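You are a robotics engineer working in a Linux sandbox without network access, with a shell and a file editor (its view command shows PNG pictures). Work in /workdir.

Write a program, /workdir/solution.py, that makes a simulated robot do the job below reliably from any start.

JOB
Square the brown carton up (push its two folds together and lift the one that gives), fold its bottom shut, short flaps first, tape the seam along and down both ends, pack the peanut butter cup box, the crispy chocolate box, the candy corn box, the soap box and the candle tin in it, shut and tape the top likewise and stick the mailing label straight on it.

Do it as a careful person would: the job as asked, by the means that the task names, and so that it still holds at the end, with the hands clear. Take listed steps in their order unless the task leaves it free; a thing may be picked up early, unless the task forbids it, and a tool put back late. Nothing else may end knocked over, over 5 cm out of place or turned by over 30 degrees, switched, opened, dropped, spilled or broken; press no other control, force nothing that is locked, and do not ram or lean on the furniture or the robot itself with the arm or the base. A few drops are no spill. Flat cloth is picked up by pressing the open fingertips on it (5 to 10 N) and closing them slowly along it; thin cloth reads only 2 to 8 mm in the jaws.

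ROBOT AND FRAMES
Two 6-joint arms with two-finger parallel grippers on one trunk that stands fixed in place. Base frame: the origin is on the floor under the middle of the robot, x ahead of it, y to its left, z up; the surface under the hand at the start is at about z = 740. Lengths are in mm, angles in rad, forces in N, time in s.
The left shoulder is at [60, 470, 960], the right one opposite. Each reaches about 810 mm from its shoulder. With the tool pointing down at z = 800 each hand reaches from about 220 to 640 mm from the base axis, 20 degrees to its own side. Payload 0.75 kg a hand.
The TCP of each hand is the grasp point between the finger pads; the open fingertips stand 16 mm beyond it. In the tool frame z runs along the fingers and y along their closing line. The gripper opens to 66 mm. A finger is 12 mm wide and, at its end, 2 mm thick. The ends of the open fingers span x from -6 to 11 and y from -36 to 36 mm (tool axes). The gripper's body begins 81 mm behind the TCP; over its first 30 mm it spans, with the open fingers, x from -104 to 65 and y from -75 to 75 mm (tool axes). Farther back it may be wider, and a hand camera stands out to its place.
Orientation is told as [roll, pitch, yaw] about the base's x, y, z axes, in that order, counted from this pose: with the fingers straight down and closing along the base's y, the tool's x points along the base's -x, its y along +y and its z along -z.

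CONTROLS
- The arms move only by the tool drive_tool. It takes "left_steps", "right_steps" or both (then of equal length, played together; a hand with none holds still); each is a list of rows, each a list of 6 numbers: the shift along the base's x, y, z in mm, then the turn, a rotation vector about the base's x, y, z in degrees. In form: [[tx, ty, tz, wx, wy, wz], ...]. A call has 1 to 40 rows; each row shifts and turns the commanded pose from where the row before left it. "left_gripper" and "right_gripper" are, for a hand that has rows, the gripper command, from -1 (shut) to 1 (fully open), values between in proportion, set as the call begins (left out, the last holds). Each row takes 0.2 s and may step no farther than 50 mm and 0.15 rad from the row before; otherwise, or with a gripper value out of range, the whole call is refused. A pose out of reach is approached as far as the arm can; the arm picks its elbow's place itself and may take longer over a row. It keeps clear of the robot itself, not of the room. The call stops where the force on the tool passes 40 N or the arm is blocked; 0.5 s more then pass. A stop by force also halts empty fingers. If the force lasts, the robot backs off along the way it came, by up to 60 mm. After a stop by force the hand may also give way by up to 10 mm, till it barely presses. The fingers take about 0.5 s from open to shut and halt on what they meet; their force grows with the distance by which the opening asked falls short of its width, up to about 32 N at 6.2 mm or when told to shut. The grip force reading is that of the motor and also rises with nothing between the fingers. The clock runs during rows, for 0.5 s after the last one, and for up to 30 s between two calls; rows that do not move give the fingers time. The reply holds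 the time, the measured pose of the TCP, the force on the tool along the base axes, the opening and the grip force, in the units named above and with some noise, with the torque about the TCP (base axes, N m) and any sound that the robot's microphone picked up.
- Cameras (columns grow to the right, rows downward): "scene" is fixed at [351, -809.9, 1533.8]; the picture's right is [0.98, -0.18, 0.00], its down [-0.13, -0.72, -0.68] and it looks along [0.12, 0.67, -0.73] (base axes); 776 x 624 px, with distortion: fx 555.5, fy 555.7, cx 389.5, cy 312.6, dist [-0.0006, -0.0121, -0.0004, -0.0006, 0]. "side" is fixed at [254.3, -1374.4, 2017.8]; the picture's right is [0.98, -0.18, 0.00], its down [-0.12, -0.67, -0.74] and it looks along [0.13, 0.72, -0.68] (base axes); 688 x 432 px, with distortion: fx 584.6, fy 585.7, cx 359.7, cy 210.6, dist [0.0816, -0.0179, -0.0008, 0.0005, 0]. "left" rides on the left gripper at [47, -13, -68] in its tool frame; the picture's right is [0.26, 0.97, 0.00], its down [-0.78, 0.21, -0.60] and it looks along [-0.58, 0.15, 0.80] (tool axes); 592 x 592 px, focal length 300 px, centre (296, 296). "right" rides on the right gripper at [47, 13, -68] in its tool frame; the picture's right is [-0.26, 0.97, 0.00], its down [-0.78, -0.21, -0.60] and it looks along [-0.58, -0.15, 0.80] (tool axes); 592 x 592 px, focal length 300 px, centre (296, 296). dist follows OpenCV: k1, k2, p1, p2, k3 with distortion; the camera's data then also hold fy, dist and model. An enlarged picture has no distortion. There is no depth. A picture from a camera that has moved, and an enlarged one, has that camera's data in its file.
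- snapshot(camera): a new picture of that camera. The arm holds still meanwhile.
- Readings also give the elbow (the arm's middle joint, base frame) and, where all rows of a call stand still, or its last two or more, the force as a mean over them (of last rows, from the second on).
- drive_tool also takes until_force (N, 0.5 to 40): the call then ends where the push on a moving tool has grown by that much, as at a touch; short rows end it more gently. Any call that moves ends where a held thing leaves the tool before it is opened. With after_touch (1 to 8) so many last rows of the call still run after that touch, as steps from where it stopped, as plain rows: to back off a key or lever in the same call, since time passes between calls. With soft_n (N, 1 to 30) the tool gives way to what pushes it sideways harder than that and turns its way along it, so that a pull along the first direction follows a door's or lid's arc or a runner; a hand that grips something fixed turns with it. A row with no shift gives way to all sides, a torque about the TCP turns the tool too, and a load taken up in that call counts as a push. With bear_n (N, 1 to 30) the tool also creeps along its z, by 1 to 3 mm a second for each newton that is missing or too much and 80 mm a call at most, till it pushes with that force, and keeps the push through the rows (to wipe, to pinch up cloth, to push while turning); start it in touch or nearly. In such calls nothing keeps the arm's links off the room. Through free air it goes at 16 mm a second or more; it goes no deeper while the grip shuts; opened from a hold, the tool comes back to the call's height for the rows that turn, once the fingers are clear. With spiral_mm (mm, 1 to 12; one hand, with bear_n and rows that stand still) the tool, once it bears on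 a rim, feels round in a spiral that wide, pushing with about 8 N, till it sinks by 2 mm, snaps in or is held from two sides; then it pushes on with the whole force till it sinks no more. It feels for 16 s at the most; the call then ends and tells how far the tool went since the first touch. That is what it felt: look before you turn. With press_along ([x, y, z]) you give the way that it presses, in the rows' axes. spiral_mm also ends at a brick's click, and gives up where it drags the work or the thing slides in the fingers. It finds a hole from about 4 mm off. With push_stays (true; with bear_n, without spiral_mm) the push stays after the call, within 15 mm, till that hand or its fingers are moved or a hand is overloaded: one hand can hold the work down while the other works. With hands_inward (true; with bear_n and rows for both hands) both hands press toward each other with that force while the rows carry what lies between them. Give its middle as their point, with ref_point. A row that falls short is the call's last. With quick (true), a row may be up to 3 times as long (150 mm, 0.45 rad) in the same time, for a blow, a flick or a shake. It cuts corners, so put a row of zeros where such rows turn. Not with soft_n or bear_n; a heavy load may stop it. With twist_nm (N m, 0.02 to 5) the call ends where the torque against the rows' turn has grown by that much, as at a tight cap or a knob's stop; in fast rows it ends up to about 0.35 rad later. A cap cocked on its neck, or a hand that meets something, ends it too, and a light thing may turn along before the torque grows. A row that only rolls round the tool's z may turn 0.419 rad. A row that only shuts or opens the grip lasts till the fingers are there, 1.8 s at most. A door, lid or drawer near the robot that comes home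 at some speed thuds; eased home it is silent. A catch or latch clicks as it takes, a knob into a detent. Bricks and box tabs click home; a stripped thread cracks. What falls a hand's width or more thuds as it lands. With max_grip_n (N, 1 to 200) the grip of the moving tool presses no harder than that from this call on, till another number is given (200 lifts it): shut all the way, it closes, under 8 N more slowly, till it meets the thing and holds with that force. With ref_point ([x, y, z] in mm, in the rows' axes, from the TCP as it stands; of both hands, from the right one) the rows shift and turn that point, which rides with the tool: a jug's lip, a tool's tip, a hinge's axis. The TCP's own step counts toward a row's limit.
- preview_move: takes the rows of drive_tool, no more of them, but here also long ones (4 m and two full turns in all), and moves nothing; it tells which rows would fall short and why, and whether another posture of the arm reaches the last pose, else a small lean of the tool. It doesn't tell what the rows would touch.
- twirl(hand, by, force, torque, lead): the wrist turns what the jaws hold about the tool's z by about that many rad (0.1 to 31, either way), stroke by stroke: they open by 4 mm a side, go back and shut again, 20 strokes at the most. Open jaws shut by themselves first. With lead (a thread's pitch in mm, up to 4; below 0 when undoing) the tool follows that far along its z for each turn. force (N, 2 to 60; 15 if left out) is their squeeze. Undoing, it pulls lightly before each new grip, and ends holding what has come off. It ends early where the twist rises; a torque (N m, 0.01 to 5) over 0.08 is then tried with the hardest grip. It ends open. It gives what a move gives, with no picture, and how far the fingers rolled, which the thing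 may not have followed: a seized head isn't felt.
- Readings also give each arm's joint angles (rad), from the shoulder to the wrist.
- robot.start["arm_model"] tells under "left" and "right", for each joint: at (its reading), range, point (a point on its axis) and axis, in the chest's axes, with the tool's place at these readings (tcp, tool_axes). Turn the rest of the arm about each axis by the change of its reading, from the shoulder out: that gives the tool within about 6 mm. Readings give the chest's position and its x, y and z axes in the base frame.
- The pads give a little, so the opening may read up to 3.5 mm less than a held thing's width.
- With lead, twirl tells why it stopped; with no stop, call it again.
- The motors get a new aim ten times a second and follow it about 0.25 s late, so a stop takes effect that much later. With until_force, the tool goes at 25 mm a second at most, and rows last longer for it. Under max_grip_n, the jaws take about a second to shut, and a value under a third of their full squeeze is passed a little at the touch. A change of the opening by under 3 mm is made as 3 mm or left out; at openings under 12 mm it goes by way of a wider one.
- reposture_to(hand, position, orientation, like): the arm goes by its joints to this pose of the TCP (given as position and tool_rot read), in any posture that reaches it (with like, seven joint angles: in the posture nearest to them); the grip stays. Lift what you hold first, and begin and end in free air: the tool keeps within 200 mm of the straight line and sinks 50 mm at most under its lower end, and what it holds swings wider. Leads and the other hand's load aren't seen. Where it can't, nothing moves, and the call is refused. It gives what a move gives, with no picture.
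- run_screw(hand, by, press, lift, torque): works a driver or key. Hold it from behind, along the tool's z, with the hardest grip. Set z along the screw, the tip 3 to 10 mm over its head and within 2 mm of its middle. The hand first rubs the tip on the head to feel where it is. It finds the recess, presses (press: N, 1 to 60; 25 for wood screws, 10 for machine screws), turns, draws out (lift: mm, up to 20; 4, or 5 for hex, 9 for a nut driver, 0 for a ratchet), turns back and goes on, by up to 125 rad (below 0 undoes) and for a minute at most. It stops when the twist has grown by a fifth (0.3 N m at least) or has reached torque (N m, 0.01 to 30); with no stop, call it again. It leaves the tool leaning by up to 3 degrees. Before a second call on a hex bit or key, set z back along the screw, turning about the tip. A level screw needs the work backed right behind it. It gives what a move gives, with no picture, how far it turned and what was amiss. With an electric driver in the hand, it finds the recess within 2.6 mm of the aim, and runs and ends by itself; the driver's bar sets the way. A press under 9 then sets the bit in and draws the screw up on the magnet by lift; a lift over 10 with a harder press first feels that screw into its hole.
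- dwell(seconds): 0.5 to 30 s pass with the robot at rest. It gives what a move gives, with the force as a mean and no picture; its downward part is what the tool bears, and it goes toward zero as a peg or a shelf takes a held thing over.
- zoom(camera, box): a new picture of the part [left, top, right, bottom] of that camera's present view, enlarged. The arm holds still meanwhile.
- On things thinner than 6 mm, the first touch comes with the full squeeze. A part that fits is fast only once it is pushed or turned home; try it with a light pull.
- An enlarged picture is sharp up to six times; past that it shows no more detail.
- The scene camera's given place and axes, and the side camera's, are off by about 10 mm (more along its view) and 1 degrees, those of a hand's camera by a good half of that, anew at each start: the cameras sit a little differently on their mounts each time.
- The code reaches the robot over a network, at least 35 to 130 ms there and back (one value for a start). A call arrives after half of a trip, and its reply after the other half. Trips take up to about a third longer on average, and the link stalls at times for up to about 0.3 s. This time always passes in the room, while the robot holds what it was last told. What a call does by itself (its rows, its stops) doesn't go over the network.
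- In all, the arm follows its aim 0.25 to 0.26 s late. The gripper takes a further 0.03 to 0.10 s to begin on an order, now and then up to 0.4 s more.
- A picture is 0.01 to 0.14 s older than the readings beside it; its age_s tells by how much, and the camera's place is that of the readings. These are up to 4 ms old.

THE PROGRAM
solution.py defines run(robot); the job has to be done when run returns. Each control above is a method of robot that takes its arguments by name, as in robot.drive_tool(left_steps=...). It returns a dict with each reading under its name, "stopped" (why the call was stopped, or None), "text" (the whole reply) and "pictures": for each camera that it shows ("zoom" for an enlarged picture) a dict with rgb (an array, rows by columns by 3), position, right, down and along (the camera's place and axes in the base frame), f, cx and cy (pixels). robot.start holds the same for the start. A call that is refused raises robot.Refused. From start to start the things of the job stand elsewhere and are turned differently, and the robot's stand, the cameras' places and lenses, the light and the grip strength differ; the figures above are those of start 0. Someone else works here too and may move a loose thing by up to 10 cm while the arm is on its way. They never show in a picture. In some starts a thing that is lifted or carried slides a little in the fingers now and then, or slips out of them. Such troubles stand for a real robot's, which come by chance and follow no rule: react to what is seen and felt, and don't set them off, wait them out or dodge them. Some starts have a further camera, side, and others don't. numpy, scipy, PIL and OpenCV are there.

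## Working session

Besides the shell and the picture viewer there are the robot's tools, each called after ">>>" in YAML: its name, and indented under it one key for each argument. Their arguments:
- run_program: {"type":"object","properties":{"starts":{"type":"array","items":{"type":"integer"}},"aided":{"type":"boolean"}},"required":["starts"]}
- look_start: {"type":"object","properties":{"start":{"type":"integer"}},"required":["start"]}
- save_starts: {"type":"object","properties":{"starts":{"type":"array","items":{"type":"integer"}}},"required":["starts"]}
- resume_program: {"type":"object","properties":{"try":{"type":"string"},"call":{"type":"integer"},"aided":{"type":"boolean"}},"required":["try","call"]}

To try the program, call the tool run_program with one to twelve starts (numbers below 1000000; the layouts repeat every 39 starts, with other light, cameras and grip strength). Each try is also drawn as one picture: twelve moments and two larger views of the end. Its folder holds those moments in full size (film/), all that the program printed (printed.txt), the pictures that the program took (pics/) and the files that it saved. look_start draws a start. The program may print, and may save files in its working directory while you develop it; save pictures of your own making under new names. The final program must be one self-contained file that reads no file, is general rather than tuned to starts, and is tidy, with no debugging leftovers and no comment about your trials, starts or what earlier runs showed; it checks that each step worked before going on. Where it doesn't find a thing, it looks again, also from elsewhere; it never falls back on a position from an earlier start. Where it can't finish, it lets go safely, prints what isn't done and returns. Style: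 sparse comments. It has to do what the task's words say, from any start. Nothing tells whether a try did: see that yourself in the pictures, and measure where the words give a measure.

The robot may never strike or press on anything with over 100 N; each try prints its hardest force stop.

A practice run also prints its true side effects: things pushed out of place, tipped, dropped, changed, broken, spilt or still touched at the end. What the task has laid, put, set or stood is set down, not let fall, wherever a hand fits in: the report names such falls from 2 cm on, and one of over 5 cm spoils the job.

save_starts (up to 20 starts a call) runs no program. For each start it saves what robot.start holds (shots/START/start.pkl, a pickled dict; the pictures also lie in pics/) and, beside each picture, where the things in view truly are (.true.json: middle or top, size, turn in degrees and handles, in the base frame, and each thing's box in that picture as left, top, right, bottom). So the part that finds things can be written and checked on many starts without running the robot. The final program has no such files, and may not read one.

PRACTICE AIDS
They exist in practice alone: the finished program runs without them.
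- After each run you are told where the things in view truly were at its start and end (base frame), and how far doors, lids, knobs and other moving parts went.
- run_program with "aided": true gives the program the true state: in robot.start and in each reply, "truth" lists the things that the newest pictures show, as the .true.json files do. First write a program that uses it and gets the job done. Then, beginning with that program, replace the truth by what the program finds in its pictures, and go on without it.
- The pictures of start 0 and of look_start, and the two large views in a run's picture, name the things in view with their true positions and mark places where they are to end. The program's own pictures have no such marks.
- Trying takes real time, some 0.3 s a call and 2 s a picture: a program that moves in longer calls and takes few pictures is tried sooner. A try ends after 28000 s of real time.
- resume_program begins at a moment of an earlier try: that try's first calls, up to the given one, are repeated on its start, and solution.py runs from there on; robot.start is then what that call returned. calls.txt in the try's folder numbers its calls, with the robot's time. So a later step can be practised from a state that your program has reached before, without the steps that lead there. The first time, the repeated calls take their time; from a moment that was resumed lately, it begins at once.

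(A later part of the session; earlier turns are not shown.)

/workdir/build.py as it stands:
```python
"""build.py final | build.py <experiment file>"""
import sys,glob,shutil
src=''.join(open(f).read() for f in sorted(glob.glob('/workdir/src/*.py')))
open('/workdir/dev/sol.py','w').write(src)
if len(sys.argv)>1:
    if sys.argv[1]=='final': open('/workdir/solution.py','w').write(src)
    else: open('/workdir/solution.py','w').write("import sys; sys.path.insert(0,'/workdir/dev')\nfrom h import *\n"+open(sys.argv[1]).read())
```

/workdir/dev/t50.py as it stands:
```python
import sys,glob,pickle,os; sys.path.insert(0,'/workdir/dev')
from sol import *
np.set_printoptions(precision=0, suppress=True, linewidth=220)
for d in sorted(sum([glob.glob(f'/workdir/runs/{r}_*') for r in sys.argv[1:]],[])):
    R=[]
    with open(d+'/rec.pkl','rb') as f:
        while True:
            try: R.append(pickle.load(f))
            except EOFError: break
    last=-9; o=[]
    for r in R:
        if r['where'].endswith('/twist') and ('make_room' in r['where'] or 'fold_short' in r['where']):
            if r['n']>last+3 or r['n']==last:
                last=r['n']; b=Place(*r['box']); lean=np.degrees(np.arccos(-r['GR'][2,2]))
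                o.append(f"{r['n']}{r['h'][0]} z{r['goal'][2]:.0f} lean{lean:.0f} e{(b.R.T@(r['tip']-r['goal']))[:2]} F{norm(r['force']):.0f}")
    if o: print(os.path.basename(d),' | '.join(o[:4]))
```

>>> run_program:
  starts: [192,232,160,176,137,202]

```text
start 192: the program ran to its end; ended at 1528 s after 799 calls; force stops 0; side effects: none; picture: runs/141_start192/film.png
truly, at the start (base frame, mm): brown carton middle [389.0, 225.0, 742.0], turned -90.0 degrees; peanut butter cup box middle [385.0, 532.0, 760.0], turned 166.0 degrees; brown carton inside top [344.0, 225.0, 828.0], turned -90.0 degrees; crispy chocolate box middle [407.0, 622.0, 759.0], turned 168.0 degrees; candy corn box middle [516.0, 500.0, 761.0], turned 163.0 degrees; soap box middle [534.0, 591.0, 761.0], turned 166.0 degrees; candle tin middle [615.0, 532.0, 764.0], turned 76.0 degrees; mailing label middle [414.0, -319.0, 821.0], turned -90.0 degrees; brown carton back bottom flap middle [295.0, 55.0, 752.0], turned to 0.0 degrees (shut 90.0, open 0.0); brown carton right bottom flap middle [299.0, 20.0, 745.0], turned to -0.0 degrees (shut 90.0, open 0.0); brown carton back wall middle [389.0, 55.0, 752.0], turned to 178.0 degrees (shut 90.0, open 0.0); brown carton right wall middle [389.0, 20.0, 745.0], turned to 2.0 degrees (shut 90.0, open 0.0); brown carton back top flap middle [483.0, 55.0, 752.0], turned to 0.0 degrees (shut 90.0, open 0.0); brown carton right top flap middle [479.0, 20.0, 745.0], turned to -0.0 degrees (shut 90.0, open 0.0); brown carton front bottom flap middle [295.0, 225.0, 742.0], turned to 0.0 degrees (shut 90.0, open 0.0); brown carton left bottom flap middle [299.0, 260.0, 749.0], turned to 0.0 degrees (shut 90.0, open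 0.0)
truly, at the end (base frame, mm): brown carton middle [352.0, 120.0, 792.0], turned -21.0 degrees; peanut butter cup box middle [286.0, 15.0, 761.0], turned 161.0 degrees; brown carton inside top [321.0, 38.0, 748.0], turned -21.0 degrees; crispy chocolate box middle [297.0, 91.0, 760.0], turned -21.0 degrees; candy corn box middle [295.0, 90.0, 788.0], turned 160.0 degrees; soap box middle [254.0, 29.0, 792.0], turned 162.0 degrees; candle tin middle [318.0, 7.0, 791.0], turned 8.0 degrees; mailing label middle [314.0, -1.0, 845.0], turned 69.0 degrees; brown carton back top flap middle [312.0, -5.0, 843.0], turned to 90.2 degrees (shut 90.0, open 0.0); brown carton front top flap middle [336.0, 79.0, 843.0], turned to 90.2 degrees (shut 90.0, open 0.0); brown carton left top flap middle [251.0, 66.0, 839.0], turned to 89.9 degrees (shut 90.0, open 0.0); brown carton back wall middle [296.0, -45.0, 792.0], turned to 92.2 degrees (shut 90.0, open 0.0); brown carton right top flap middle [397.0, 8.0, 837.0], turned to 93.4 degrees (shut 90.0, open 0.0); brown carton left wall middle [210.0, 80.0, 792.0], turned to 87.8 degrees (shut 90.0, open 0.0); black tape gun middle [408.0, -179.0, 775.0], turned 0.0 degrees; brown carton right wall middle [438.0, -6.0, 792.0], turned to 87.8 degrees (shut 90.0, open 0.0)
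truly, parts that move: brown carton back bottom flap turns from 90 (shut) to 0 (open) degrees: 0 at the start, 0 to 90.6 on the way, 90 at the end; brown carton right bottom flap turns from 90 (shut) to 0 (open) degrees: -0 at the start, -4.1 to 154.5 on the way, 89.7 at the end; brown carton back wall turns from 90 (shut) to 0 (open) degrees: 178 at the start, 45 to 178 on the way, 92.2 at the end; brown carton right wall turns from 90 (shut) to 0 (open) degrees: 2 at the start, 2 to 135 on the way, 87.8 at the end; brown carton back top flap turns from 90 (shut) to 0 (open) degrees: 0 at the start, 0 to 90.3 on the way, 90.2 at the end; brown carton right top flap turns from 90 (shut) to 0 (open) degrees: -0 at the start, -0 to 154.1 on the way, 93.4 at the end; brown carton front bottom flap turns from 90 (shut) to 0 (open) degrees: 0 at the start, 0 to 90.6 on the way, 90 at the end; brown carton left bottom flap turns from 90 (shut) to 0 (open) degrees: 0 at the start, -4.1 to 156.4 on the way, 89.7 at the end
Trying to pack the crispy chocolate box: let go on purpose
Trying to pack the candle tin: let go on purpose
Trying to pack the candle tin: a finger has landed on the candle tin
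Trying to tape the top: the tape does not cover the seam and both ends
The label is 0.0 degrees off straight.

start 232: the program ran to its end; ended at 1034 s after 652 calls; force stops 0; side effects: parcel candle was dropped, not set down; candle tin was let fall 21 cm into its place; picture: runs/141_start232/film.png
truly, at the start (base frame, mm): brown carton middle [389.0, 125.0, 742.0], turned -90.0 degrees; peanut butter cup box middle [607.0, 482.0, 760.0], turned -5.0 degrees; brown carton inside top [344.0, 125.0, 828.0], turned -90.0 degrees; crispy chocolate box middle [600.0, 390.0, 759.0], turned -3.0 degrees; candy corn box middle [473.0, 493.0, 761.0], turned -8.0 degrees; soap box middle [470.0, 400.0, 761.0], turned -5.0 degrees; candle tin middle [380.0, 446.0, 764.0], turned -95.0 degrees; mailing label middle [414.0, -419.0, 821.0], turned -90.0 degrees; brown carton back wall middle [389.0, -45.0, 752.0], turned to 178.0 degrees (shut 90.0, open 0.0); brown carton back bottom flap middle [295.0, -45.0, 752.0], turned to 0.0 degrees (shut 90.0, open 0.0); brown carton right bottom flap middle [299.0, -80.0, 745.0], turned to -0.0 degrees (shut 90.0, open 0.0); brown carton back top flap middle [483.0, -45.0, 752.0], turned to 0.0 degrees (shut 90.0, open 0.0); brown carton front bottom flap middle [295.0, 125.0, 742.0], turned to 0.0 degrees (shut 90.0, open 0.0); brown carton right top flap middle [479.0, -80.0, 745.0], turned to -0.0 degrees (shut 90.0, open 0.0); brown carton left wall middle [389.0, 160.0, 749.0], turned to 2.0 degrees (shut 90.0, open 0.0); brown carton left bottom flap middle [299.0, 160.0, 749.0], turned to 0.0 degrees (shut 90.0, open 0.0)
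truly, at the end (base frame, mm): brown carton middle [419.0, -5.0, 792.0], turned -65.0 degrees; peanut butter cup box middle [297.0, -31.0, 761.0], turned -63.0 degrees; brown carton inside top [340.0, -41.0, 748.0], turned -65.0 degrees; crispy chocolate box middle [360.0, 10.0, 760.0], turned -65.0 degrees; candy corn box middle [361.0, 7.0, 788.0], turned -66.0 degrees; soap box middle [283.0, 7.0, 790.0], turned -65.0 degrees; candle tin middle [340.0, 152.0, 758.0], turned -140.0 degrees; mailing label middle [414.0, -419.0, 821.0], turned -90.0 degrees; brown carton left top flap middle [290.0, 66.0, 882.0], turned to 0.2 degrees (shut 90.0, open 0.0); brown carton right top flap middle [393.0, -155.0, 882.0], turned to -0.3 degrees (shut 90.0, open 0.0); brown carton back top flap middle [264.0, -83.0, 886.0], turned to 0.4 degrees (shut 90.0, open 0.0); brown carton front top flap middle [418.0, -5.0, 886.0], turned to 1.5 degrees (shut 90.0, open 0.0); brown carton left wall middle [290.0, 66.0, 792.0], turned to 87.8 degrees (shut 90.0, open 0.0); brown carton right wall middle [392.0, -155.0, 792.0], turned to 87.8 degrees (shut 90.0, open 0.0); brown carton back wall middle [264.0, -83.0, 792.0], turned to 92.2 degrees (shut 90.0, open 0.0); black tape gun middle [408.0, -277.0, 775.0], turned 0.0 degrees
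truly, parts that move: brown carton back wall turns from 90 (shut) to 0 (open) degrees: 178 at the start, 45 to 178 on the way, 92.2 at the end; brown carton back bottom flap turns from 90 (shut) to 0 (open) degrees: 0 at the start, 0 to 90.5 on the way, 90 at the end; brown carton right bottom flap turns from 90 (shut) to 0 (open) degrees: -0 at the start, -0.5 to 155.3 on the way, 89.7 at the end; brown carton back top flap turns from 90 (shut) to 0 (open) degrees: 0 at the start, -1.5 to 1.7 on the way, 0.4 at the end; brown carton front bottom flap turns from 90 (shut) to 0 (open) degrees: 0 at the start, 0 to 90.5 on the way, 90 at the end; brown carton right top flap turns from 90 (shut) to 0 (open) degrees: -0 at the start, -0.3 to 1 on the way, -0.3 at the end; brown carton left wall turns from 90 (shut) to 0 (open) degrees: 2 at the start, 2 to 135 on the way, 87.8 at the end; brown carton left bottom flap turns from 90 (shut) to 0 (open) degrees: 0 at the start, -0.2 to 155.4 on the way, 89.7 at the end
Trying to pack the crispy chocolate box: let go on purpose
Trying to pack the candy corn box: stopped in row 5 (left hand): the held thing left the tool; the commanded pose is now the measured one
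Trying to pack the candle tin: let go on purpose
Trying to pack the candle tin: a finger has landed on the candle tin
Trying to pack the candle tin: a finger has landed on the candle tin
Trying to pack the candle tin: a finger has landed on the candle tin
Trying to pack the candle tin: a finger has landed on the candle tin
Trying to pack the candle tin: a finger has landed on the candle tin
Trying to pack the candle tin: a finger has landed on the candle tin

start 160: the program ran to its end; ended at 1330 s after 725 calls; force stops 0; side effects: none; picture: runs/141_start160/film.png
truly, at the start (base frame, mm): brown carton middle [389.0, 125.0, 742.0], turned -90.0 degrees; peanut butter cup box middle [398.0, 327.0, 760.0], turned 178.0 degrees; brown carton inside top [344.0, 125.0, 828.0], turned -90.0 degrees; crispy chocolate box middle [400.0, 420.0, 759.0], turned -180.0 degrees; candy corn box middle [533.0, 323.0, 761.0], turned 175.0 degrees; soap box middle [530.0, 416.0, 761.0], turned 178.0 degrees; candle tin middle [622.0, 375.0, 764.0], turned 88.0 degrees; mailing label middle [414.0, -419.0, 821.0], turned -90.0 degrees; brown carton back bottom flap middle [295.0, -45.0, 752.0], turned to 0.0 degrees (shut 90.0, open 0.0); brown carton right bottom flap middle [299.0, -80.0, 745.0], turned to -0.0 degrees (shut 90.0, open 0.0); brown carton front bottom flap middle [295.0, 125.0, 742.0], turned to 0.0 degrees (shut 90.0, open 0.0); brown carton back wall middle [389.0, -45.0, 752.0], turned to 178.0 degrees (shut 90.0, open 0.0); brown carton left bottom flap middle [299.0, 160.0, 749.0], turned to 0.0 degrees (shut 90.0, open 0.0); brown carton right wall middle [389.0, -80.0, 745.0], turned to 2.0 degrees (shut 90.0, open 0.0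); brown carton left wall middle [389.0, 160.0, 749.0], turned to 2.0 degrees (shut 90.0, open 0.0); brown carton back top flap middle [483.0, -45.0, 752.0], turned to 0.0 degrees (shut 90.0, open 0.0)
truly, at the end (base frame, mm): brown carton middle [428.0, 61.0, 792.0], turned -31.0 degrees; peanut butter cup box middle [337.0, -31.0, 761.0], turned -29.0 degrees; brown carton inside top [384.0, -13.0, 748.0], turned -31.0 degrees; crispy chocolate box middle [362.0, 41.0, 760.0], turned -31.0 degrees; candy corn box middle [370.0, 40.0, 788.0], turned 150.0 degrees; soap box middle [312.0, -10.0, 790.0], turned 148.0 degrees; candle tin middle [370.0, -42.0, 793.0], turned 69.0 degrees; mailing label middle [378.0, -54.0, 845.0], turned 59.0 degrees; brown carton left top flap middle [320.0, 27.0, 839.0], turned to 89.9 degrees (shut 90.0, open 0.0); brown carton back top flap middle [367.0, -54.0, 843.0], turned to 90.2 degrees (shut 90.0, open 0.0); brown carton front top flap middle [406.0, 24.0, 843.0], turned to 90.2 degrees (shut 90.0, open 0.0); brown carton back wall middle [345.0, -91.0, 792.0], turned to 92.2 degrees (shut 90.0, open 0.0); brown carton right top flap middle [454.0, -56.0, 835.0], turned to 95.2 degrees (shut 90.0, open 0.0); brown carton left wall middle [282.0, 47.0, 792.0], turned to 87.8 degrees (shut 90.0, open 0.0); black tape gun middle [410.0, -278.0, 775.0], turned 1.0 degrees; brown carton right wall middle [491.0, -77.0, 792.0], turned to 87.8 degrees (shut 90.0, open 0.0)
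truly, parts that move: brown carton back bottom flap turns from 90 (shut) to 0 (open) degrees: 0 at the start, 0 to 90.4 on the way, 90 at the end; brown carton right bottom flap turns from 90 (shut) to 0 (open) degrees: -0 at the start, -0.1 to 151.7 on the way, 89.7 at the end; brown carton front bottom flap turns from 90 (shut) to 0 (open) degrees: 0 at the start, 0 to 90.4 on the way, 90 at the end; brown carton back wall turns from 90 (shut) to 0 (open) degrees: 178 at the start, 45 to 178 on the way, 92.2 at the end; brown carton left bottom flap turns from 90 (shut) to 0 (open) degrees: 0 at the start, -1.1 to 153.7 on the way, 89.7 at the end; brown carton right wall turns from 90 (shut) to 0 (open) degrees: 2 at the start, 2 to 135 on the way, 87.8 at the end; brown carton left wall turns from 90 (shut) to 0 (open) degrees: 2 at the start, 2 to 135 on the way, 87.8 at the end; brown carton back top flap turns from 90 (shut) to 0 (open) degrees: 0 at the start, -0.8 to 90.3 on the way, 90.2 at the end
Trying to pack the peanut butter cup box: let go on purpose
Trying to pack the crispy chocolate box: let go on purpose
The label is 0.3 degrees off straight.

start 176: the program ran to its end; ended at 889 s after 509 calls; force stops 0; side effects: parcel cups was dropped, not set down; peanut butter cup box was let fall 20 cm into its place; picture: runs/141_start176/film.png
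truly, at the start (base frame, mm): brown carton middle [473.0, 14.0, 742.0], turned -93.0 degrees; peanut butter cup box middle [462.0, 267.0, 760.0], turned -91.0 degrees; brown carton inside top [429.0, 16.0, 828.0], turned -93.0 degrees; crispy chocolate box middle [369.0, 269.0, 759.0], turned -89.0 degrees; candy corn box middle [464.0, 402.0, 761.0], turned -94.0 degrees; soap box middle [371.0, 399.0, 761.0], turned -91.0 degrees; candle tin middle [411.0, 491.0, 764.0], turned 179.0 degrees; mailing label middle [452.0, -552.0, 821.0], turned -95.0 degrees; brown carton front bottom flap middle [380.0, 19.0, 742.0], turned to 0.0 degrees (shut 90.0, open 0.0); brown carton back bottom flap middle [370.0, -150.0, 752.0], turned to 0.0 degrees (shut 90.0, open 0.0); brown carton left bottom flap middle [385.0, 54.0, 749.0], turned to 0.0 degrees (shut 90.0, open 0.0); brown carton back wall middle [463.0, -156.0, 752.0], turned to 178.0 degrees (shut 90.0, open 0.0); brown carton left wall middle [475.0, 49.0, 749.0], turned to 2.0 degrees (shut 90.0, open 0.0); brown carton front top flap middle [567.0, 8.0, 742.0], turned to 0.0 degrees (shut 90.0, open 0.0); brown carton back top flap middle [557.0, -161.0, 752.0], turned to 0.0 degrees (shut 90.0, open 0.0); brown carton left top flap middle [565.0, 44.0, 749.0], turned to 0.0 degrees (shut 90.0, open 0.0)
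truly, at the end (base frame, mm): brown carton middle [405.0, 47.0, 792.0], turned -40.0 degrees; peanut butter cup box middle [370.0, 210.0, 772.0], turned -158.0 degrees; brown carton inside top [350.0, -20.0, 748.0], turned -40.0 degrees; crispy chocolate box middle [334.0, 315.0, 759.0], turned -65.0 degrees; candy corn box middle [465.0, 402.0, 761.0], turned -94.0 degrees; soap box middle [371.0, 399.0, 761.0], turned -91.0 degrees; candle tin middle [411.0, 491.0, 764.0], turned 179.0 degrees; mailing label middle [452.0, -552.0, 821.0], turned -95.0 degrees; brown carton back top flap middle [299.0, -91.0, 886.0], turned to 0.4 degrees (shut 90.0, open 0.0); brown carton left top flap middle [259.0, 55.0, 882.0], turned to 0.8 degrees (shut 90.0, open 0.0); brown carton front top flap middle [405.0, 46.0, 886.0], turned to 0.5 degrees (shut 90.0, open 0.0); brown carton right top flap middle [446.0, -100.0, 882.0], turned to 0.3 degrees (shut 90.0, open 0.0); brown carton back wall middle [299.0, -91.0, 792.0], turned to 92.2 degrees (shut 90.0, open 0.0); brown carton left wall middle [259.0, 56.0, 792.0], turned to 87.8 degrees (shut 90.0, open 0.0); brown carton right wall middle [446.0, -100.0, 792.0], turned to 87.8 degrees (shut 90.0, open 0.0); brown carton left bottom flap middle [293.0, 29.0, 746.0], turned to 90.0 degrees (shut 90.0, open 0.0)
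truly, parts that move: brown carton front bottom flap turns from 90 (shut) to 0 (open) degrees: 0 at the start, 0 to 90.5 on the way, 90.2 at the end; brown carton back bottom flap turns from 90 (shut) to 0 (open) degrees: 0 at the start, 0 to 90.5 on the way, 90.1 at the end; brown carton left bottom flap turns from 90 (shut) to 0 (open) degrees: 0 at the start, -0.1 to 154.6 on the way, 90 at the end; brown carton back wall turns from 90 (shut) to 0 (open) degrees: 178 at the start, 45 to 178 on the way, 92.2 at the end; brown carton left wall turns from 90 (shut) to 0 (open) degrees: 2 at the start, 2 to 135 on the way, 87.8 at the end; brown carton front top flap turns from 90 (shut) to 0 (open) degrees: 0 at the start, 0 to 3.3 on the way, 0.5 at the end; brown carton back top flap turns from 90 (shut) to 0 (open) degrees: 0 at the start, -0.9 to 1.5 on the way, 0.4 at the end; brown carton left top flap turns from 90 (shut) to 0 (open) degrees: 0 at the start, 0 to 1.2 on the way, 0.8 at the end
Trying to pack the peanut butter cup box: let go on purpose
Trying to pack the peanut butter cup box: the peanut butter cup box is not in the hand
Trying to pack the peanut butter cup box: the peanut butter cup box is not in the hand
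Trying to pack the peanut butter cup box: the peanut butter cup box is not in the hand
Trying to pack the peanut butter cup box: the peanut butter cup box is not in the hand
Trying to pack the peanut butter cup box: a finger has landed on the peanut butter cup box
Trying to pack the peanut butter cup box: the peanut butter cup box is not in the hand

start 137: the program ran to its end; ended at 1202 s after 631 calls; force stops 0; side effects: none; picture: runs/141_start137/film.png
truly, at the start (base frame, mm): brown carton middle [473.0, 14.0, 742.0], turned -93.0 degrees; peanut butter cup box middle [462.0, 267.0, 760.0], turned -91.0 degrees; brown carton inside top [429.0, 16.0, 828.0], turned -93.0 degrees; crispy chocolate box middle [369.0, 269.0, 759.0], turned -89.0 degrees; candy corn box middle [464.0, 402.0, 761.0], turned -94.0 degrees; soap box middle [371.0, 399.0, 761.0], turned -91.0 degrees; candle tin middle [411.0, 491.0, 764.0], turned 179.0 degrees; mailing label middle [452.0, -552.0, 821.0], turned -95.0 degrees; brown carton front bottom flap middle [380.0, 19.0, 742.0], turned to 0.0 degrees (shut 90.0, open 0.0); brown carton left bottom flap middle [385.0, 54.0, 749.0], turned to 0.0 degrees (shut 90.0, open 0.0); brown carton back bottom flap middle [370.0, -150.0, 752.0], turned to 0.0 degrees (shut 90.0, open 0.0); brown carton left wall middle [475.0, 49.0, 749.0], turned to 2.0 degrees (shut 90.0, open 0.0); brown carton back wall middle [463.0, -156.0, 752.0], turned to 178.0 degrees (shut 90.0, open 0.0); brown carton right wall middle [461.0, -191.0, 745.0], turned to 2.0 degrees (shut 90.0, open 0.0); brown carton front top flap middle [567.0, 8.0, 742.0], turned to 0.0 degrees (shut 90.0, open 0.0); brown carton left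 top flap middle [565.0, 44.0, 749.0], turned to 0.0 degrees (shut 90.0, open 0.0)
truly, at the end (base frame, mm): brown carton middle [449.0, 55.0, 792.0], turned -31.0 degrees; peanut butter cup box middle [363.0, -42.0, 761.0], turned 151.0 degrees; brown carton inside top [404.0, -20.0, 748.0], turned -31.0 degrees; crispy chocolate box middle [390.0, 28.0, 760.0], turned 149.0 degrees; candy corn box middle [390.0, 31.0, 788.0], turned -31.0 degrees; soap box middle [335.0, -17.0, 792.0], turned -30.0 degrees; candle tin middle [396.0, -55.0, 791.0], turned 145.0 degrees; mailing label middle [393.0, -60.0, 845.0], turned 59.0 degrees; brown carton left top flap middle [340.0, 20.0, 839.0], turned to 89.9 degrees (shut 90.0, open 0.0); brown carton back top flap middle [387.0, -60.0, 843.0], turned to 90.2 degrees (shut 90.0, open 0.0); brown carton front top flap middle [426.0, 18.0, 843.0], turned to 90.2 degrees (shut 90.0, open 0.0); brown carton back wall middle [365.0, -98.0, 792.0], turned to 92.2 degrees (shut 90.0, open 0.0); brown carton right top flap middle [474.0, -63.0, 837.0], turned to 93.1 degrees (shut 90.0, open 0.0); brown carton left wall middle [302.0, 41.0, 792.0], turned to 87.8 degrees (shut 90.0, open 0.0); brown carton right wall middle [512.0, -84.0, 792.0], turned to 87.8 degrees (shut 90.0, open 0.0); brown carton left bottom flap middle [340.0, 20.0, 745.0], turned to 89.7 degrees (shut 90.0, open 0.0)
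truly, parts that move: brown carton front bottom flap turns from 90 (shut) to 0 (open) degrees: 0 at the start, 0 to 90.5 on the way, 90 at the end; brown carton left bottom flap turns from 90 (shut) to 0 (open) degrees: 0 at the start, -0.6 to 154.6 on the way, 89.7 at the end; brown carton back bottom flap turns from 90 (shut) to 0 (open) degrees: 0 at the start, 0 to 90.5 on the way, 90 at the end; brown carton left wall turns from 90 (shut) to 0 (open) degrees: 2 at the start, 2 to 135 on the way, 87.8 at the end; brown carton back wall turns from 90 (shut) to 0 (open) degrees: 178 at the start, 45 to 178 on the way, 92.2 at the end; brown carton right wall turns from 90 (shut) to 0 (open) degrees: 2 at the start, 2 to 135 on the way, 87.8 at the end; brown carton front top flap turns from 90 (shut) to 0 (open) degrees: 0 at the start, -0.1 to 90.3 on the way, 90.2 at the end; brown carton left top flap turns from 90 (shut) to 0 (open) degrees: 0 at the start, 0 to 104.6 on the way, 89.9 at the end
Trying to pack the peanut butter cup box: let go on purpose
Trying to pack the crispy chocolate box: let go on purpose
The label is 0.3 degrees off straight.

start 202: the program ran to its end; ended at 1244 s after 652 calls; force stops 0; side effects: none; picture: runs/141_start202/film.png
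truly, at the start (base frame, mm): brown carton middle [409.0, 48.0, 742.0], turned -81.0 degrees; peanut butter cup box middle [497.0, 298.0, 760.0], turned -79.0 degrees; brown carton inside top [365.0, 41.0, 828.0], turned -81.0 degrees; crispy chocolate box middle [406.0, 281.0, 759.0], turned -77.0 degrees; candy corn box middle [472.0, 431.0, 761.0], turned -82.0 degrees; soap box middle [381.0, 408.0, 761.0], turned -79.0 degrees; candle tin middle [401.0, 507.0, 764.0], turned -169.0 degrees; mailing label middle [451.0, -493.0, 821.0], turned -86.0 degrees; brown carton front bottom flap middle [316.0, 34.0, 742.0], turned to 0.0 degrees (shut 90.0, open 0.0); brown carton left bottom flap middle [315.0, 69.0, 749.0], turned to 0.0 degrees (shut 90.0, open 0.0); brown carton left wall middle [404.0, 83.0, 749.0], turned to 2.0 degrees (shut 90.0, open 0.0); brown carton back bottom flap middle [343.0, -134.0, 752.0], turned to 0.0 degrees (shut 90.0, open 0.0); brown carton back wall middle [435.0, -120.0, 752.0], turned to 178.0 degrees (shut 90.0, open 0.0); treat board middle [435.0, 383.0, 743.0], turned -169.0 degrees; brown carton front top flap middle [502.0, 63.0, 742.0], turned to 0.0 degrees (shut 90.0, open 0.0); brown carton left top flap middle [493.0, 97.0, 749.0], turned to 0.0 degrees (shut 90.0, open 0.0)
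truly, at the end (base frame, mm): brown carton middle [447.0, 46.0, 792.0], turned -32.0 degrees; peanut butter cup box middle [353.0, -40.0, 761.0], turned -31.0 degrees; brown carton inside top [401.0, -27.0, 748.0], turned -32.0 degrees; crispy chocolate box middle [393.0, 17.0, 760.0], turned -32.0 degrees; candy corn box middle [386.0, 25.0, 788.0], turned -31.0 degrees; soap box middle [325.0, -23.0, 790.0], turned -31.0 degrees; candle tin middle [385.0, -57.0, 793.0], turned 153.0 degrees; mailing label middle [385.0, -64.0, 845.0], turned 58.0 degrees; brown carton back top flap middle [383.0, -68.0, 843.0], turned to 90.1 degrees (shut 90.0, open 0.0); brown carton left top flap middle [337.0, 14.0, 839.0], turned to 89.9 degrees (shut 90.0, open 0.0); brown carton front top flap middle [424.0, 10.0, 843.0], turned to 90.1 degrees (shut 90.0, open 0.0); brown carton back wall middle [360.0, -104.0, 792.0], turned to 92.2 degrees (shut 90.0, open 0.0); brown carton right top flap middle [469.0, -72.0, 837.0], turned to 93.5 degrees (shut 90.0, open 0.0); brown carton left wall middle [300.0, 36.0, 792.0], turned to 87.8 degrees (shut 90.0, open 0.0); brown carton right wall middle [506.0, -94.0, 792.0], turned to 87.8 degrees (shut 90.0, open 0.0); brown carton left bottom flap middle [337.0, 14.0, 745.0], turned to 89.7 degrees (shut 90.0, open 0.0)
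truly, parts that move: brown carton front bottom flap turns from 90 (shut) to 0 (open) degrees: 0 at the start, 0 to 90.4 on the way, 90 at the end; brown carton left bottom flap turns from 90 (shut) to 0 (open) degrees: 0 at the start, -0.3 to 155.8 on the way, 89.7 at the end; brown carton left wall turns from 90 (shut) to 0 (open) degrees: 2 at the start, 2 to 135 on the way, 87.8 at the end; brown carton back bottom flap turns from 90 (shut) to 0 (open) degrees: 0 at the start, 0 to 90.4 on the way, 90 at the end; brown carton back wall turns from 90 (shut) to 0 (open) degrees: 178 at the start, 45 to 178 on the way, 92.2 at the end; brown carton front top flap turns from 90 (shut) to 0 (open) degrees: 0 at the start, -0.2 to 90.3 on the way, 90.1 at the end; brown carton left top flap turns from 90 (shut) to 0 (open) degrees: 0 at the start, -0.5 to 102.2 on the way, 89.9 at the end; brown carton back top flap turns from 90 (shut) to 0 (open) degrees: 0 at the start, -1.3 to 90.3 on the way, 90.1 at the end
Trying to pack the peanut butter cup box: let go on purpose
Trying to pack the crispy chocolate box: stopped in row 6 (left hand): the held thing left the tool; the commanded pose is now the measured one
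The label is 0.3 degrees off straight.
```

```bash
cd /workdir && for s in 192 232 160 176 137 202; do echo "== $s"; ./lg 141_start$s | grep -E "CLEAR|SHIFT|STOP|END|drops|inside|area" | head -30; done; ./py dev/t50.py 141 | tail -30
```

```text
== 192
  drops {1: 55, 4: 45}
  area 0
  area 275
  area 0
  inside False
  CLEAR [ 4. 18.]
  area 175
  area 125
  area 225
  inside False
  SHIFT gap 28 -> 37 (374.3, 31.9) turned -0.8 (364.8, 21.9) turned -0.0
  CLEAR [-35. -29.]
  inside False
  SHIFT gap 52 -> 52 (368.8, 15.9) turned -3.1 (368.8, 15.9) turned -3.1
  CLEAR [-22. -16.]
END DONE @799 t=1528
== 232
  drops {1: 55, 4: 45}
  area 0
  area 50
  area 50
  inside False
  SHIFT gap 54 -> 80 (368.5, 22.0) turned 1.9 (350.9, 4.0) turned 3.6
  CLEAR [ 9. 23.]
  STOP 355 pack/fetch/pick/pick stopped in row 5 (left hand): the held thing left the tool
  inside False
  area 0
  area 25
  area 50
  inside False
  SHIFT gap 26 -> 62 (346.8, 4.2) turned 3.5 (328.9, -44.0) turned 17.6
  CLEAR [-8. -6.]
  inside False
  SHIFT gap 62 -> 63 (328.6, -44.0) turned 17.5 (328.6, -44.0) turned 17.5
  CLEAR [-8. -5.]
  inside False
  SHIFT gap 63 -> 62 (328.6, -44.0) turned 17.7 (328.6, -44.0) turned 17.7
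  CLEAR [-8. -6.]
  inside False
  SHIFT gap 58 -> 58 (330.2, -41.1) turned 19.1 (330.2, -41.1) turned 19.1
  CLEAR [-12.  -5.]
  inside False
  SHIFT gap 53 -> 53 (331.4, -37.4) turned 20.9 (331.4, -37.4) turned 20.9
  CLEAR [-17.  -6.]
  inside False
  SHIFT gap 62 -> 59 (337.1, -37.4) turned 23.8 (334.5, -43.1) turned 21.0
  CLEAR [-10.  -6.]
== 160
  drops {0: 65, 1: 45}
  inside False
  SHIFT gap 61 -> 81 (369.9, 20.2) turned 0.9 (340.4, -7.4) turned 6.6
  CLEAR [ 7. 21.]
  area 50
  area 150
  area 0
  inside False
  SHIFT gap 48 -> 71 (340.5, -7.4) turned 6.6 (336.5, -28.2) turned 3.3
  CLEAR [-2. 13.]
END DONE @725 t=1330
== 176
  drops {0: 50, 2: 75}
  CLEAR [ 4. 60.]
  area 0
  area 0
  area 0
  inside False
  SHIFT gap 34 -> 83 (365.5, 11.2) turned 4.6 (351.2, -25.8) turned 49.6
  inside False
  inside False
  inside False
  inside False
  inside False
END ['pack the peanut butter cup box', 'pack the crispy chocolate box', 'pack the candy corn box', 'pack the soap box', 'pack the candle tin', "fold the top's short flaps", "fold the top's long flaps", 'tape the top', 'lay the lab
== 137
  drops {0: 65, 1: 45}
  CLEAR [ 7. 62.]
  inside False
  SHIFT gap 69 -> 85 (364.3, 7.8) turned 5.4 (344.8, -7.2) turned 11.9
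  CLEAR [-18.  25.]
  area 0
  area 0
  area 0
  inside False
END DONE @631 t=1202
== 202
  drops {0: 65, 1: 45}
  inside False
  SHIFT gap 68 -> 76 (368.2, 17.7) turned -0.1 (345.8, 16.5) turned 8.0
  CLEAR [11. 31.]
  STOP 351 pack/stow stopped in row 6 (left hand): the held thing left the tool
  inside False
END DONE @652 t=1244
141_start137 275l z823 lean43 e[1. 0.] F5 | 275r z823 lean50 e[ 0. -0.] F5
141_start160 318l z823 lean43 e[-0.  0.] F2 | 318r z823 lean50 e[-1. -1.] F4 | 406l z823 lean43 e[ 0. -0.] F5 | 406r z823 lean43 e[ 0. -1.] F4
141_start176 283l z823 lean43 e[ 1. -1.] F5 | 283r z823 lean50 e[-0. -1.] F4
141_start192 437l z823 lean43 e[-1.  0.] F2 | 437r z823 lean50 e[-0.  1.] F3
141_start202 303l z823 lean43 e[1. 1.] F1 | 303r z823 lean50 e[-1. -1.] F2
141_start232 304l z823 lean43 e[ 3. -1.] F3 | 304r z823 lean50 e[ 1. -0.] F3 | 482l z823 lean43 e[ 0. -0.] F5 | 482r z823 lean50 e[2. 1.] F4
```

```bash
cd /workdir && sed -n 470,600p src/f_job.py; sed -n 212,235p src/d_paths.py; sed -n 140,177p src/e_plan.py
```

```text
            raise Trouble('the tape does not cover the seam and both ends')
        if bare:
            print('One spot along the seam or its ends still shows no tape.')
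        self.carton.angles.update(flap_angles(92, 90))
        self.finished.add(self.carton.shape)

    # ------------------------------------------------------------ packing

    def seek_treat(self, treat):
        place = self.bench.treats[treat]
        model, heading = treat_model(treat, self.bench.level(place)), bearing(SHOULDER['left'] - place.at())
        self.bench.treats[treat] = self.seek('left', treat.name, model, place, treat_turn(treat), heading)

    def pick(self, treat):
        """Comes down on the treat, looking once more from just above it."""
        left, treats = self.arms['left'], self.bench.treats
        for _ in range(4):
            place, level = treats[treat], self.bench.level(treats[treat])
            pose, self.lean = self.bench.gripping(treat, self.box)
            if norm((left.goal.p - pose.p)[:2]) > 20 or left.goal.R[:, 1] @ pose.R[:, 1] < 0:
                self.move({'left': raised('left', left.goal, 860)})
                self.swing({'left': raised('left', pose, 860)})
            self.move({'left': pose + 42 * Z})
            self.settle(['left'])
            views = self.look(['left'])
            treats[treat] = found(views, treat_model(treat, level), place, 130, treat_turn(treat), treat.name)
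            if norm(treats[treat].c - place.c) < 3 and abs(wrap(treats[treat].yaw - place.yaw, 180)) < 5:
                break
        self.move({'left': pose}, speed=8)
        if left.error[2] < -7:
            raise Trouble(f'a finger has landed on the {treat.name}')
        self.grip(['left'], 0, 3, max_grip_n=18)
        self.held = treat
        self.check_held()
        self.move({'left': pose + 55 * Z}, speed=12)
        self.check_held()

    def check_held(self):
        if not -5 < self.arms['left'].opening - self.held.width < 3:
            raise Trouble(f'the {self.held.name} is not in the hand')

    def put_down(self):
        """Sets the treat that is held down on a free spot near the left shoulder."""
        treat, lean = self.held, self.lean
        spot = self.bench.spot_for_treat(treat, lean, room_needed(self.carton))
        R = self.arms['left'].goal.R @ leaning(0, lean).T if lean == treat.lean else spot.R
        pose = holding(treat, spot.at(z=self.bench.level(spot)), rot(Z, spot.yaw + 180 * (R[:, 0] @ spot.n < 0)), lean)
        self.move({'left': [raised('left', pose + 55 * Z, self.arms['left'].tip[2]), pose + 12 * Z]}, speed=18)
        self.settle(['left'])
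        self.move({'left': pose + -Z}, speed=4)
        self.held, self.bench.treats[treat] = None, spot
        self.grip(['left'], 66, 3)
        self.move({'left': pose + 70 * Z})

    def gap_to(self, treat):
        return self.box.gap(FOOTPRINT, self.bench.treats[treat].at())

    def make_room(self, treat):
        """Shifts the carton where a treat has come to lie too near it for the hand to come down."""
        if self.gap_to(treat) < 12:
            raise Trouble(f'the {treat.name} seems to lie in the carton')
        pose, _ = self.bench.gripping(treat, self.box)
        if clearance(self.box, pose) < 7:
            self.twist(self.bench.spot_aside(self.box, pose), 10, 6)
            self.seek_treat(treat)

    def fetch(self, treat):
        """A treat that lies far off is first brought nearer, so that it can be gripped from above."""
        self.seek_treat(treat)
        self.make_room(treat)
        for _ in range(3):
            self.pick(treat)
            if self.lean == treat.lean:
                return
            self.put_down()
        raise Trouble(f'the {treat.name} cannot be gripped from above')

    def lies_inside(self, treat):
        """Looks into the carton for a treat that has left the hand over it."""
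        if self.gap_to(treat) > 40:
            return False
        views = self.inspect()
        self.swing({'left': stowing(treat, self.box, 42, 942)})
        return max(area_inside(view, self.box, treat.colour) for view in views + self.look(['left'])) > 1000

    def pack(self, treat):
        if not self.lies_inside(treat):
            self.fetch(treat)
            self.stow(treat)
        del self.bench.treats[treat]
        self.finished.add(treat)
        self.inspect()

    def stow(self, treat):
        box, floor, entry = self.box, TABLE + 7.5 + treat.base, 42 + treat.offset
        bed = box.moved(treat.n, treat.t, 90)
        self.move({'left': raised('left', self.arms['left'].goal, 975)})
        self.swing({'left': stowing(treat, box, entry, 942)})
        self.settle(['left'])
        self.check_held()
        self.move({'left': stowing(treat, box, entry if treat.offset else treat.t, floor + 40)}, speed=20)
        self.move({'left': stowing(treat, box, treat.t - 8, floor + 8)}, speed=10)
        self.settle(['left'])
        self.move({'left': stowing(treat, box, treat.t, floor - 1)}, speed=4)
        self.check_held()
        self.held, self.bench.treats[treat] = None, bed
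        self.grip(['left'], treat.width + 9, 3)
        self.move({'left': stowing(treat, box, treat.t, floor + 25)}, speed=8)
        self.move({'left': stowing(treat, box, entry if treat.offset else treat.t, floor + 60)}, left_gripper=1)
        views = self.look(['left'])
        self.move({'left': stowing(treat, box, entry, 938)})
        found(views, treat_model(treat, floor), bed, 30, treat_turn(treat) / 3, treat.name, 0.25)

    # ------------------------------------------------------------ labelling

    @property
    def label_spot(self):
        return self.box.moved(-40, 0, 90)

    def lay_label(self):
        top, spot, label = self.rim + SKIN, self.label_spot, self.bench.label
        label = self.bench.label = self.seek('right', 'label', label_model(), label, 40, label.yaw + 180)
        self.approach({'right': holding_label(label, LABEL_Z, 35)}, right_gripper=0.55)
        self.move({'right': holding_label(label, LABEL_Z, 0, -2)}, speed=8)
        self.settle(['right'], 1.5)
        self.grip(['right'], 0, 4, max_grip_n=200)
        peeling = [holding_label(label, LABEL_Z, *way) for way in ((-5, 20), (-14, 55), (-14, 115))]
        self.move({'right': peeling}, speed=10)
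        self.swing({'right': holding_label(spot, top, -24, 95), 'left': patting(spot, top, 90, 110)}, arch=50)
        self.move({'right': holding_label(spot, top, -24, 66)})
        self.settle(['right'], 1.5)
def holding(treat, base, R, lean):
    """On a treat whose underside has its middle at base."""
    return placed(base + R @ vec(-treat.offset, 0, treat.height - 16), R @ leaning(0, lean))


def picking(treat, place, level, turn):
    """The pose that takes the treat, and its lean; that is more than the treat's own where it lies far off."""
    inward = bearing(SHOULDER['left'] - place.at())
    heading = inward + wrap(place.yaw - inward, 180) * (treat.length > treat.width)

    def make(lean):
        yaw = 120 + wrap(heading - 120, 180) + turn if lean == treat.lean else heading
        return holding(treat, place.at(z=level), rot(Z, yaw), lean)
    leans = [treat.lean, *range(13, 54, 4)]
    lean = easiest(lambda lean: strain('left', make(lean)) + (-8 if lean == treat.lean else 8), leans)
    return make(lean), lean


def clearance(box, pose):
    """How far the gripper's body stays from the standing carton."""
    return box.gap(FOOTPRINT, pose.p + GRIPPER_OUTLINE @ pose.R.T).min()


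def stowing(treat, box, t, z):
        points = np.array([pose.at(point) for pose in poses for point in GRIPPER_END])
        return [t for t, (place, half) in zip(self.treats, self.treat_outlines())
                if np.maximum(place.gap(half, points), points[:, 2] - BOARD - t.height).min() < 7]

    def spot_for_treat(self, treat, lean, taken):
        """A free and level place within easy reach of the left hand, off the rectangles that are taken."""
        half, start = (treat.length / 2, treat.width / 2), self.treats[treat]
        farthest = max(self.edge.local(board.corners(size))[:, 1].max() for board, size in self.boards)

        def cost(place):
            corners = place.corners(half)
            return max([25 - self.edge.local(corners)[:, 0].min(), self.edge.local(corners)[:, 1].max() - farthest]
                       + [30 - apart(place, half, *other) for other in self.treat_outlines(but=treat) + taken]
                       + [4 + min(-apart(place, half, board, size), board.gap(size, corners).max())
                          for board, size in self.boards]
                       + [strain('left', holding(treat, place.at(z=BOARD), place.R, angle)) / 2
                          for angle in (lean, treat.lean)])
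        places = [Place(x, y, bearing(SHOULDER['left'] - vec(x, y, 0)) - turn)
                  for x in range(300, 630, 15) for y in range(200, 620, 15) for turn in (25, 0, 50)
                  if norm(SHOULDER['left'][:2] - (x, y)) < 570]
        return easiest(cost, sorted(places, key=lambda place: norm(place.c - start.c)))

    def gripping(self, treat, box):
        """The hand is turned half round where that keeps it off the carton."""
        place = self.treats[treat]
        return easiest(lambda grip: 7 - clearance(box, grip[0]),
                       [picking(treat, place, self.level(place), turn) for turn in (0, 180)])

    def off_feeder(self, pose):
        return self.label.moved(14).gap((71, 60), pose.p + FINGERS @ pose.R.T).min()

    def room_to_take(self, gun, home):
        """Whether the hand gets to the gun's handle without meeting the label's feeder or the robot."""
        pose, usual = Grasp().lying(gun), Grasp().lying(home)
        return self.off_feeder(pose) > 4 and strain('right', pose) < max(0, strain('right', usual)) + 10

    def level(self, place):
        return BOARD if any(board.gap(half, place.at()) < 0 for board, half in self.boards) else TABLE
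```

```bash
cd /workdir && python3 build.py final && cp solution.py v/final_v8.py && cp -r src src_bak_1320 && awk 'length>120' solution.py | wc -l && (time ./py dev/sim.py $(seq 0 19) > /tmp/sim_a.txt 2>&1 &  ./py dev/sim.py $(seq 20 38) > /tmp/sim_b.txt 2>&1; wait) ; cat /tmp/sim_a.txt /tmp/sim_b.txt | cut -c1-220 | head -90
```

```text
0
lay_label@1976:upr label low 20 2:-873 9:-873 13:-875 7:-876 10:-876 0:-876 18:-876
pick@1870:upr l hits card 2 17:2.51 18:-1.28
pick@1870:upr l jump 1 18:0.32
pick@1876:upr l hits card 4 12:11.7 19:10 18:4.14 17:3.05
pick@1879:upr l hits card 4 12:11.7 19:10 17:3.05 18:2.98
pick@1882:upr l hits card 4 19:10 17:3.05 12:3 18:2.98
reach_for_gun@1708:bot r jump 2 7:0.314 13:0.31
reach_for_gun@1708:upr r jump 2 7:0.314 13:0.31
return_gun@1751:bot l hits carton 20 2:3.21 19:3.21 18:3.21 17:3.21 16:3.21 15:3.21 14:3.21
return_gun@1751:upr l hits carton 20 6:3.21 19:3.21 18:3.21 17:3.21 16:3.21 15:3.21 14:3.21
return_gun@1760:bot g table 20 19:19.6 18:19.6 17:19.6 16:19.6 15:19.6 14:19.6 12:19.6
return_gun@1760:upr g table 20 19:19.6 18:19.6 17:19.6 16:19.6 15:19.6 14:19.6 12:19.6
take_gun@1743:bot g table 1 2:3.53
take_gun@1743:upr g table 1 2:3.53
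lay_label@1976:upr label low 19 27:-875 38:-876 20:-876 23:-877 30:-877 29:-877 24:-877
reach_for_gun@1708:bot r jump 2 27:0.312 20:0.306
reach_for_gun@1708:upr r jump 2 27:0.312 20:0.306
return_gun@1751:bot l hits carton 19 38:3.21 37:3.21 36:3.21 35:3.21 34:3.21 33:3.21 32:3.21
return_gun@1751:upr l hits carton 19 38:3.21 37:3.21 36:3.21 35:3.21 34:3.21 33:3.21 32:3.21
return_gun@1755:bot r reach 2 36:592 28:592
return_gun@1760:bot g table 19 38:19.6 37:19.6 36:19.6 35:19.6 34:19.6 33:19.6 32:19.6
return_gun@1760:upr g table 19 38:19.6 37:19.6 36:19.6 35:19.6 34:19.6 33:19.6 32:19.6
run_tape@1815:bot r reach 2 36:592 28:592
run_tape@1816:bot r reach 2 36:590 28:590
slide_flat@1491:fla r q5 1 22:-0.0829
slide_flat@1493:fla r q5 1 22:-0.0606
slide_flat@1494:fla r q5 1 22:-0.0824
real	2m43.662s
user	2m41.052s
sys	0m0.427s
```

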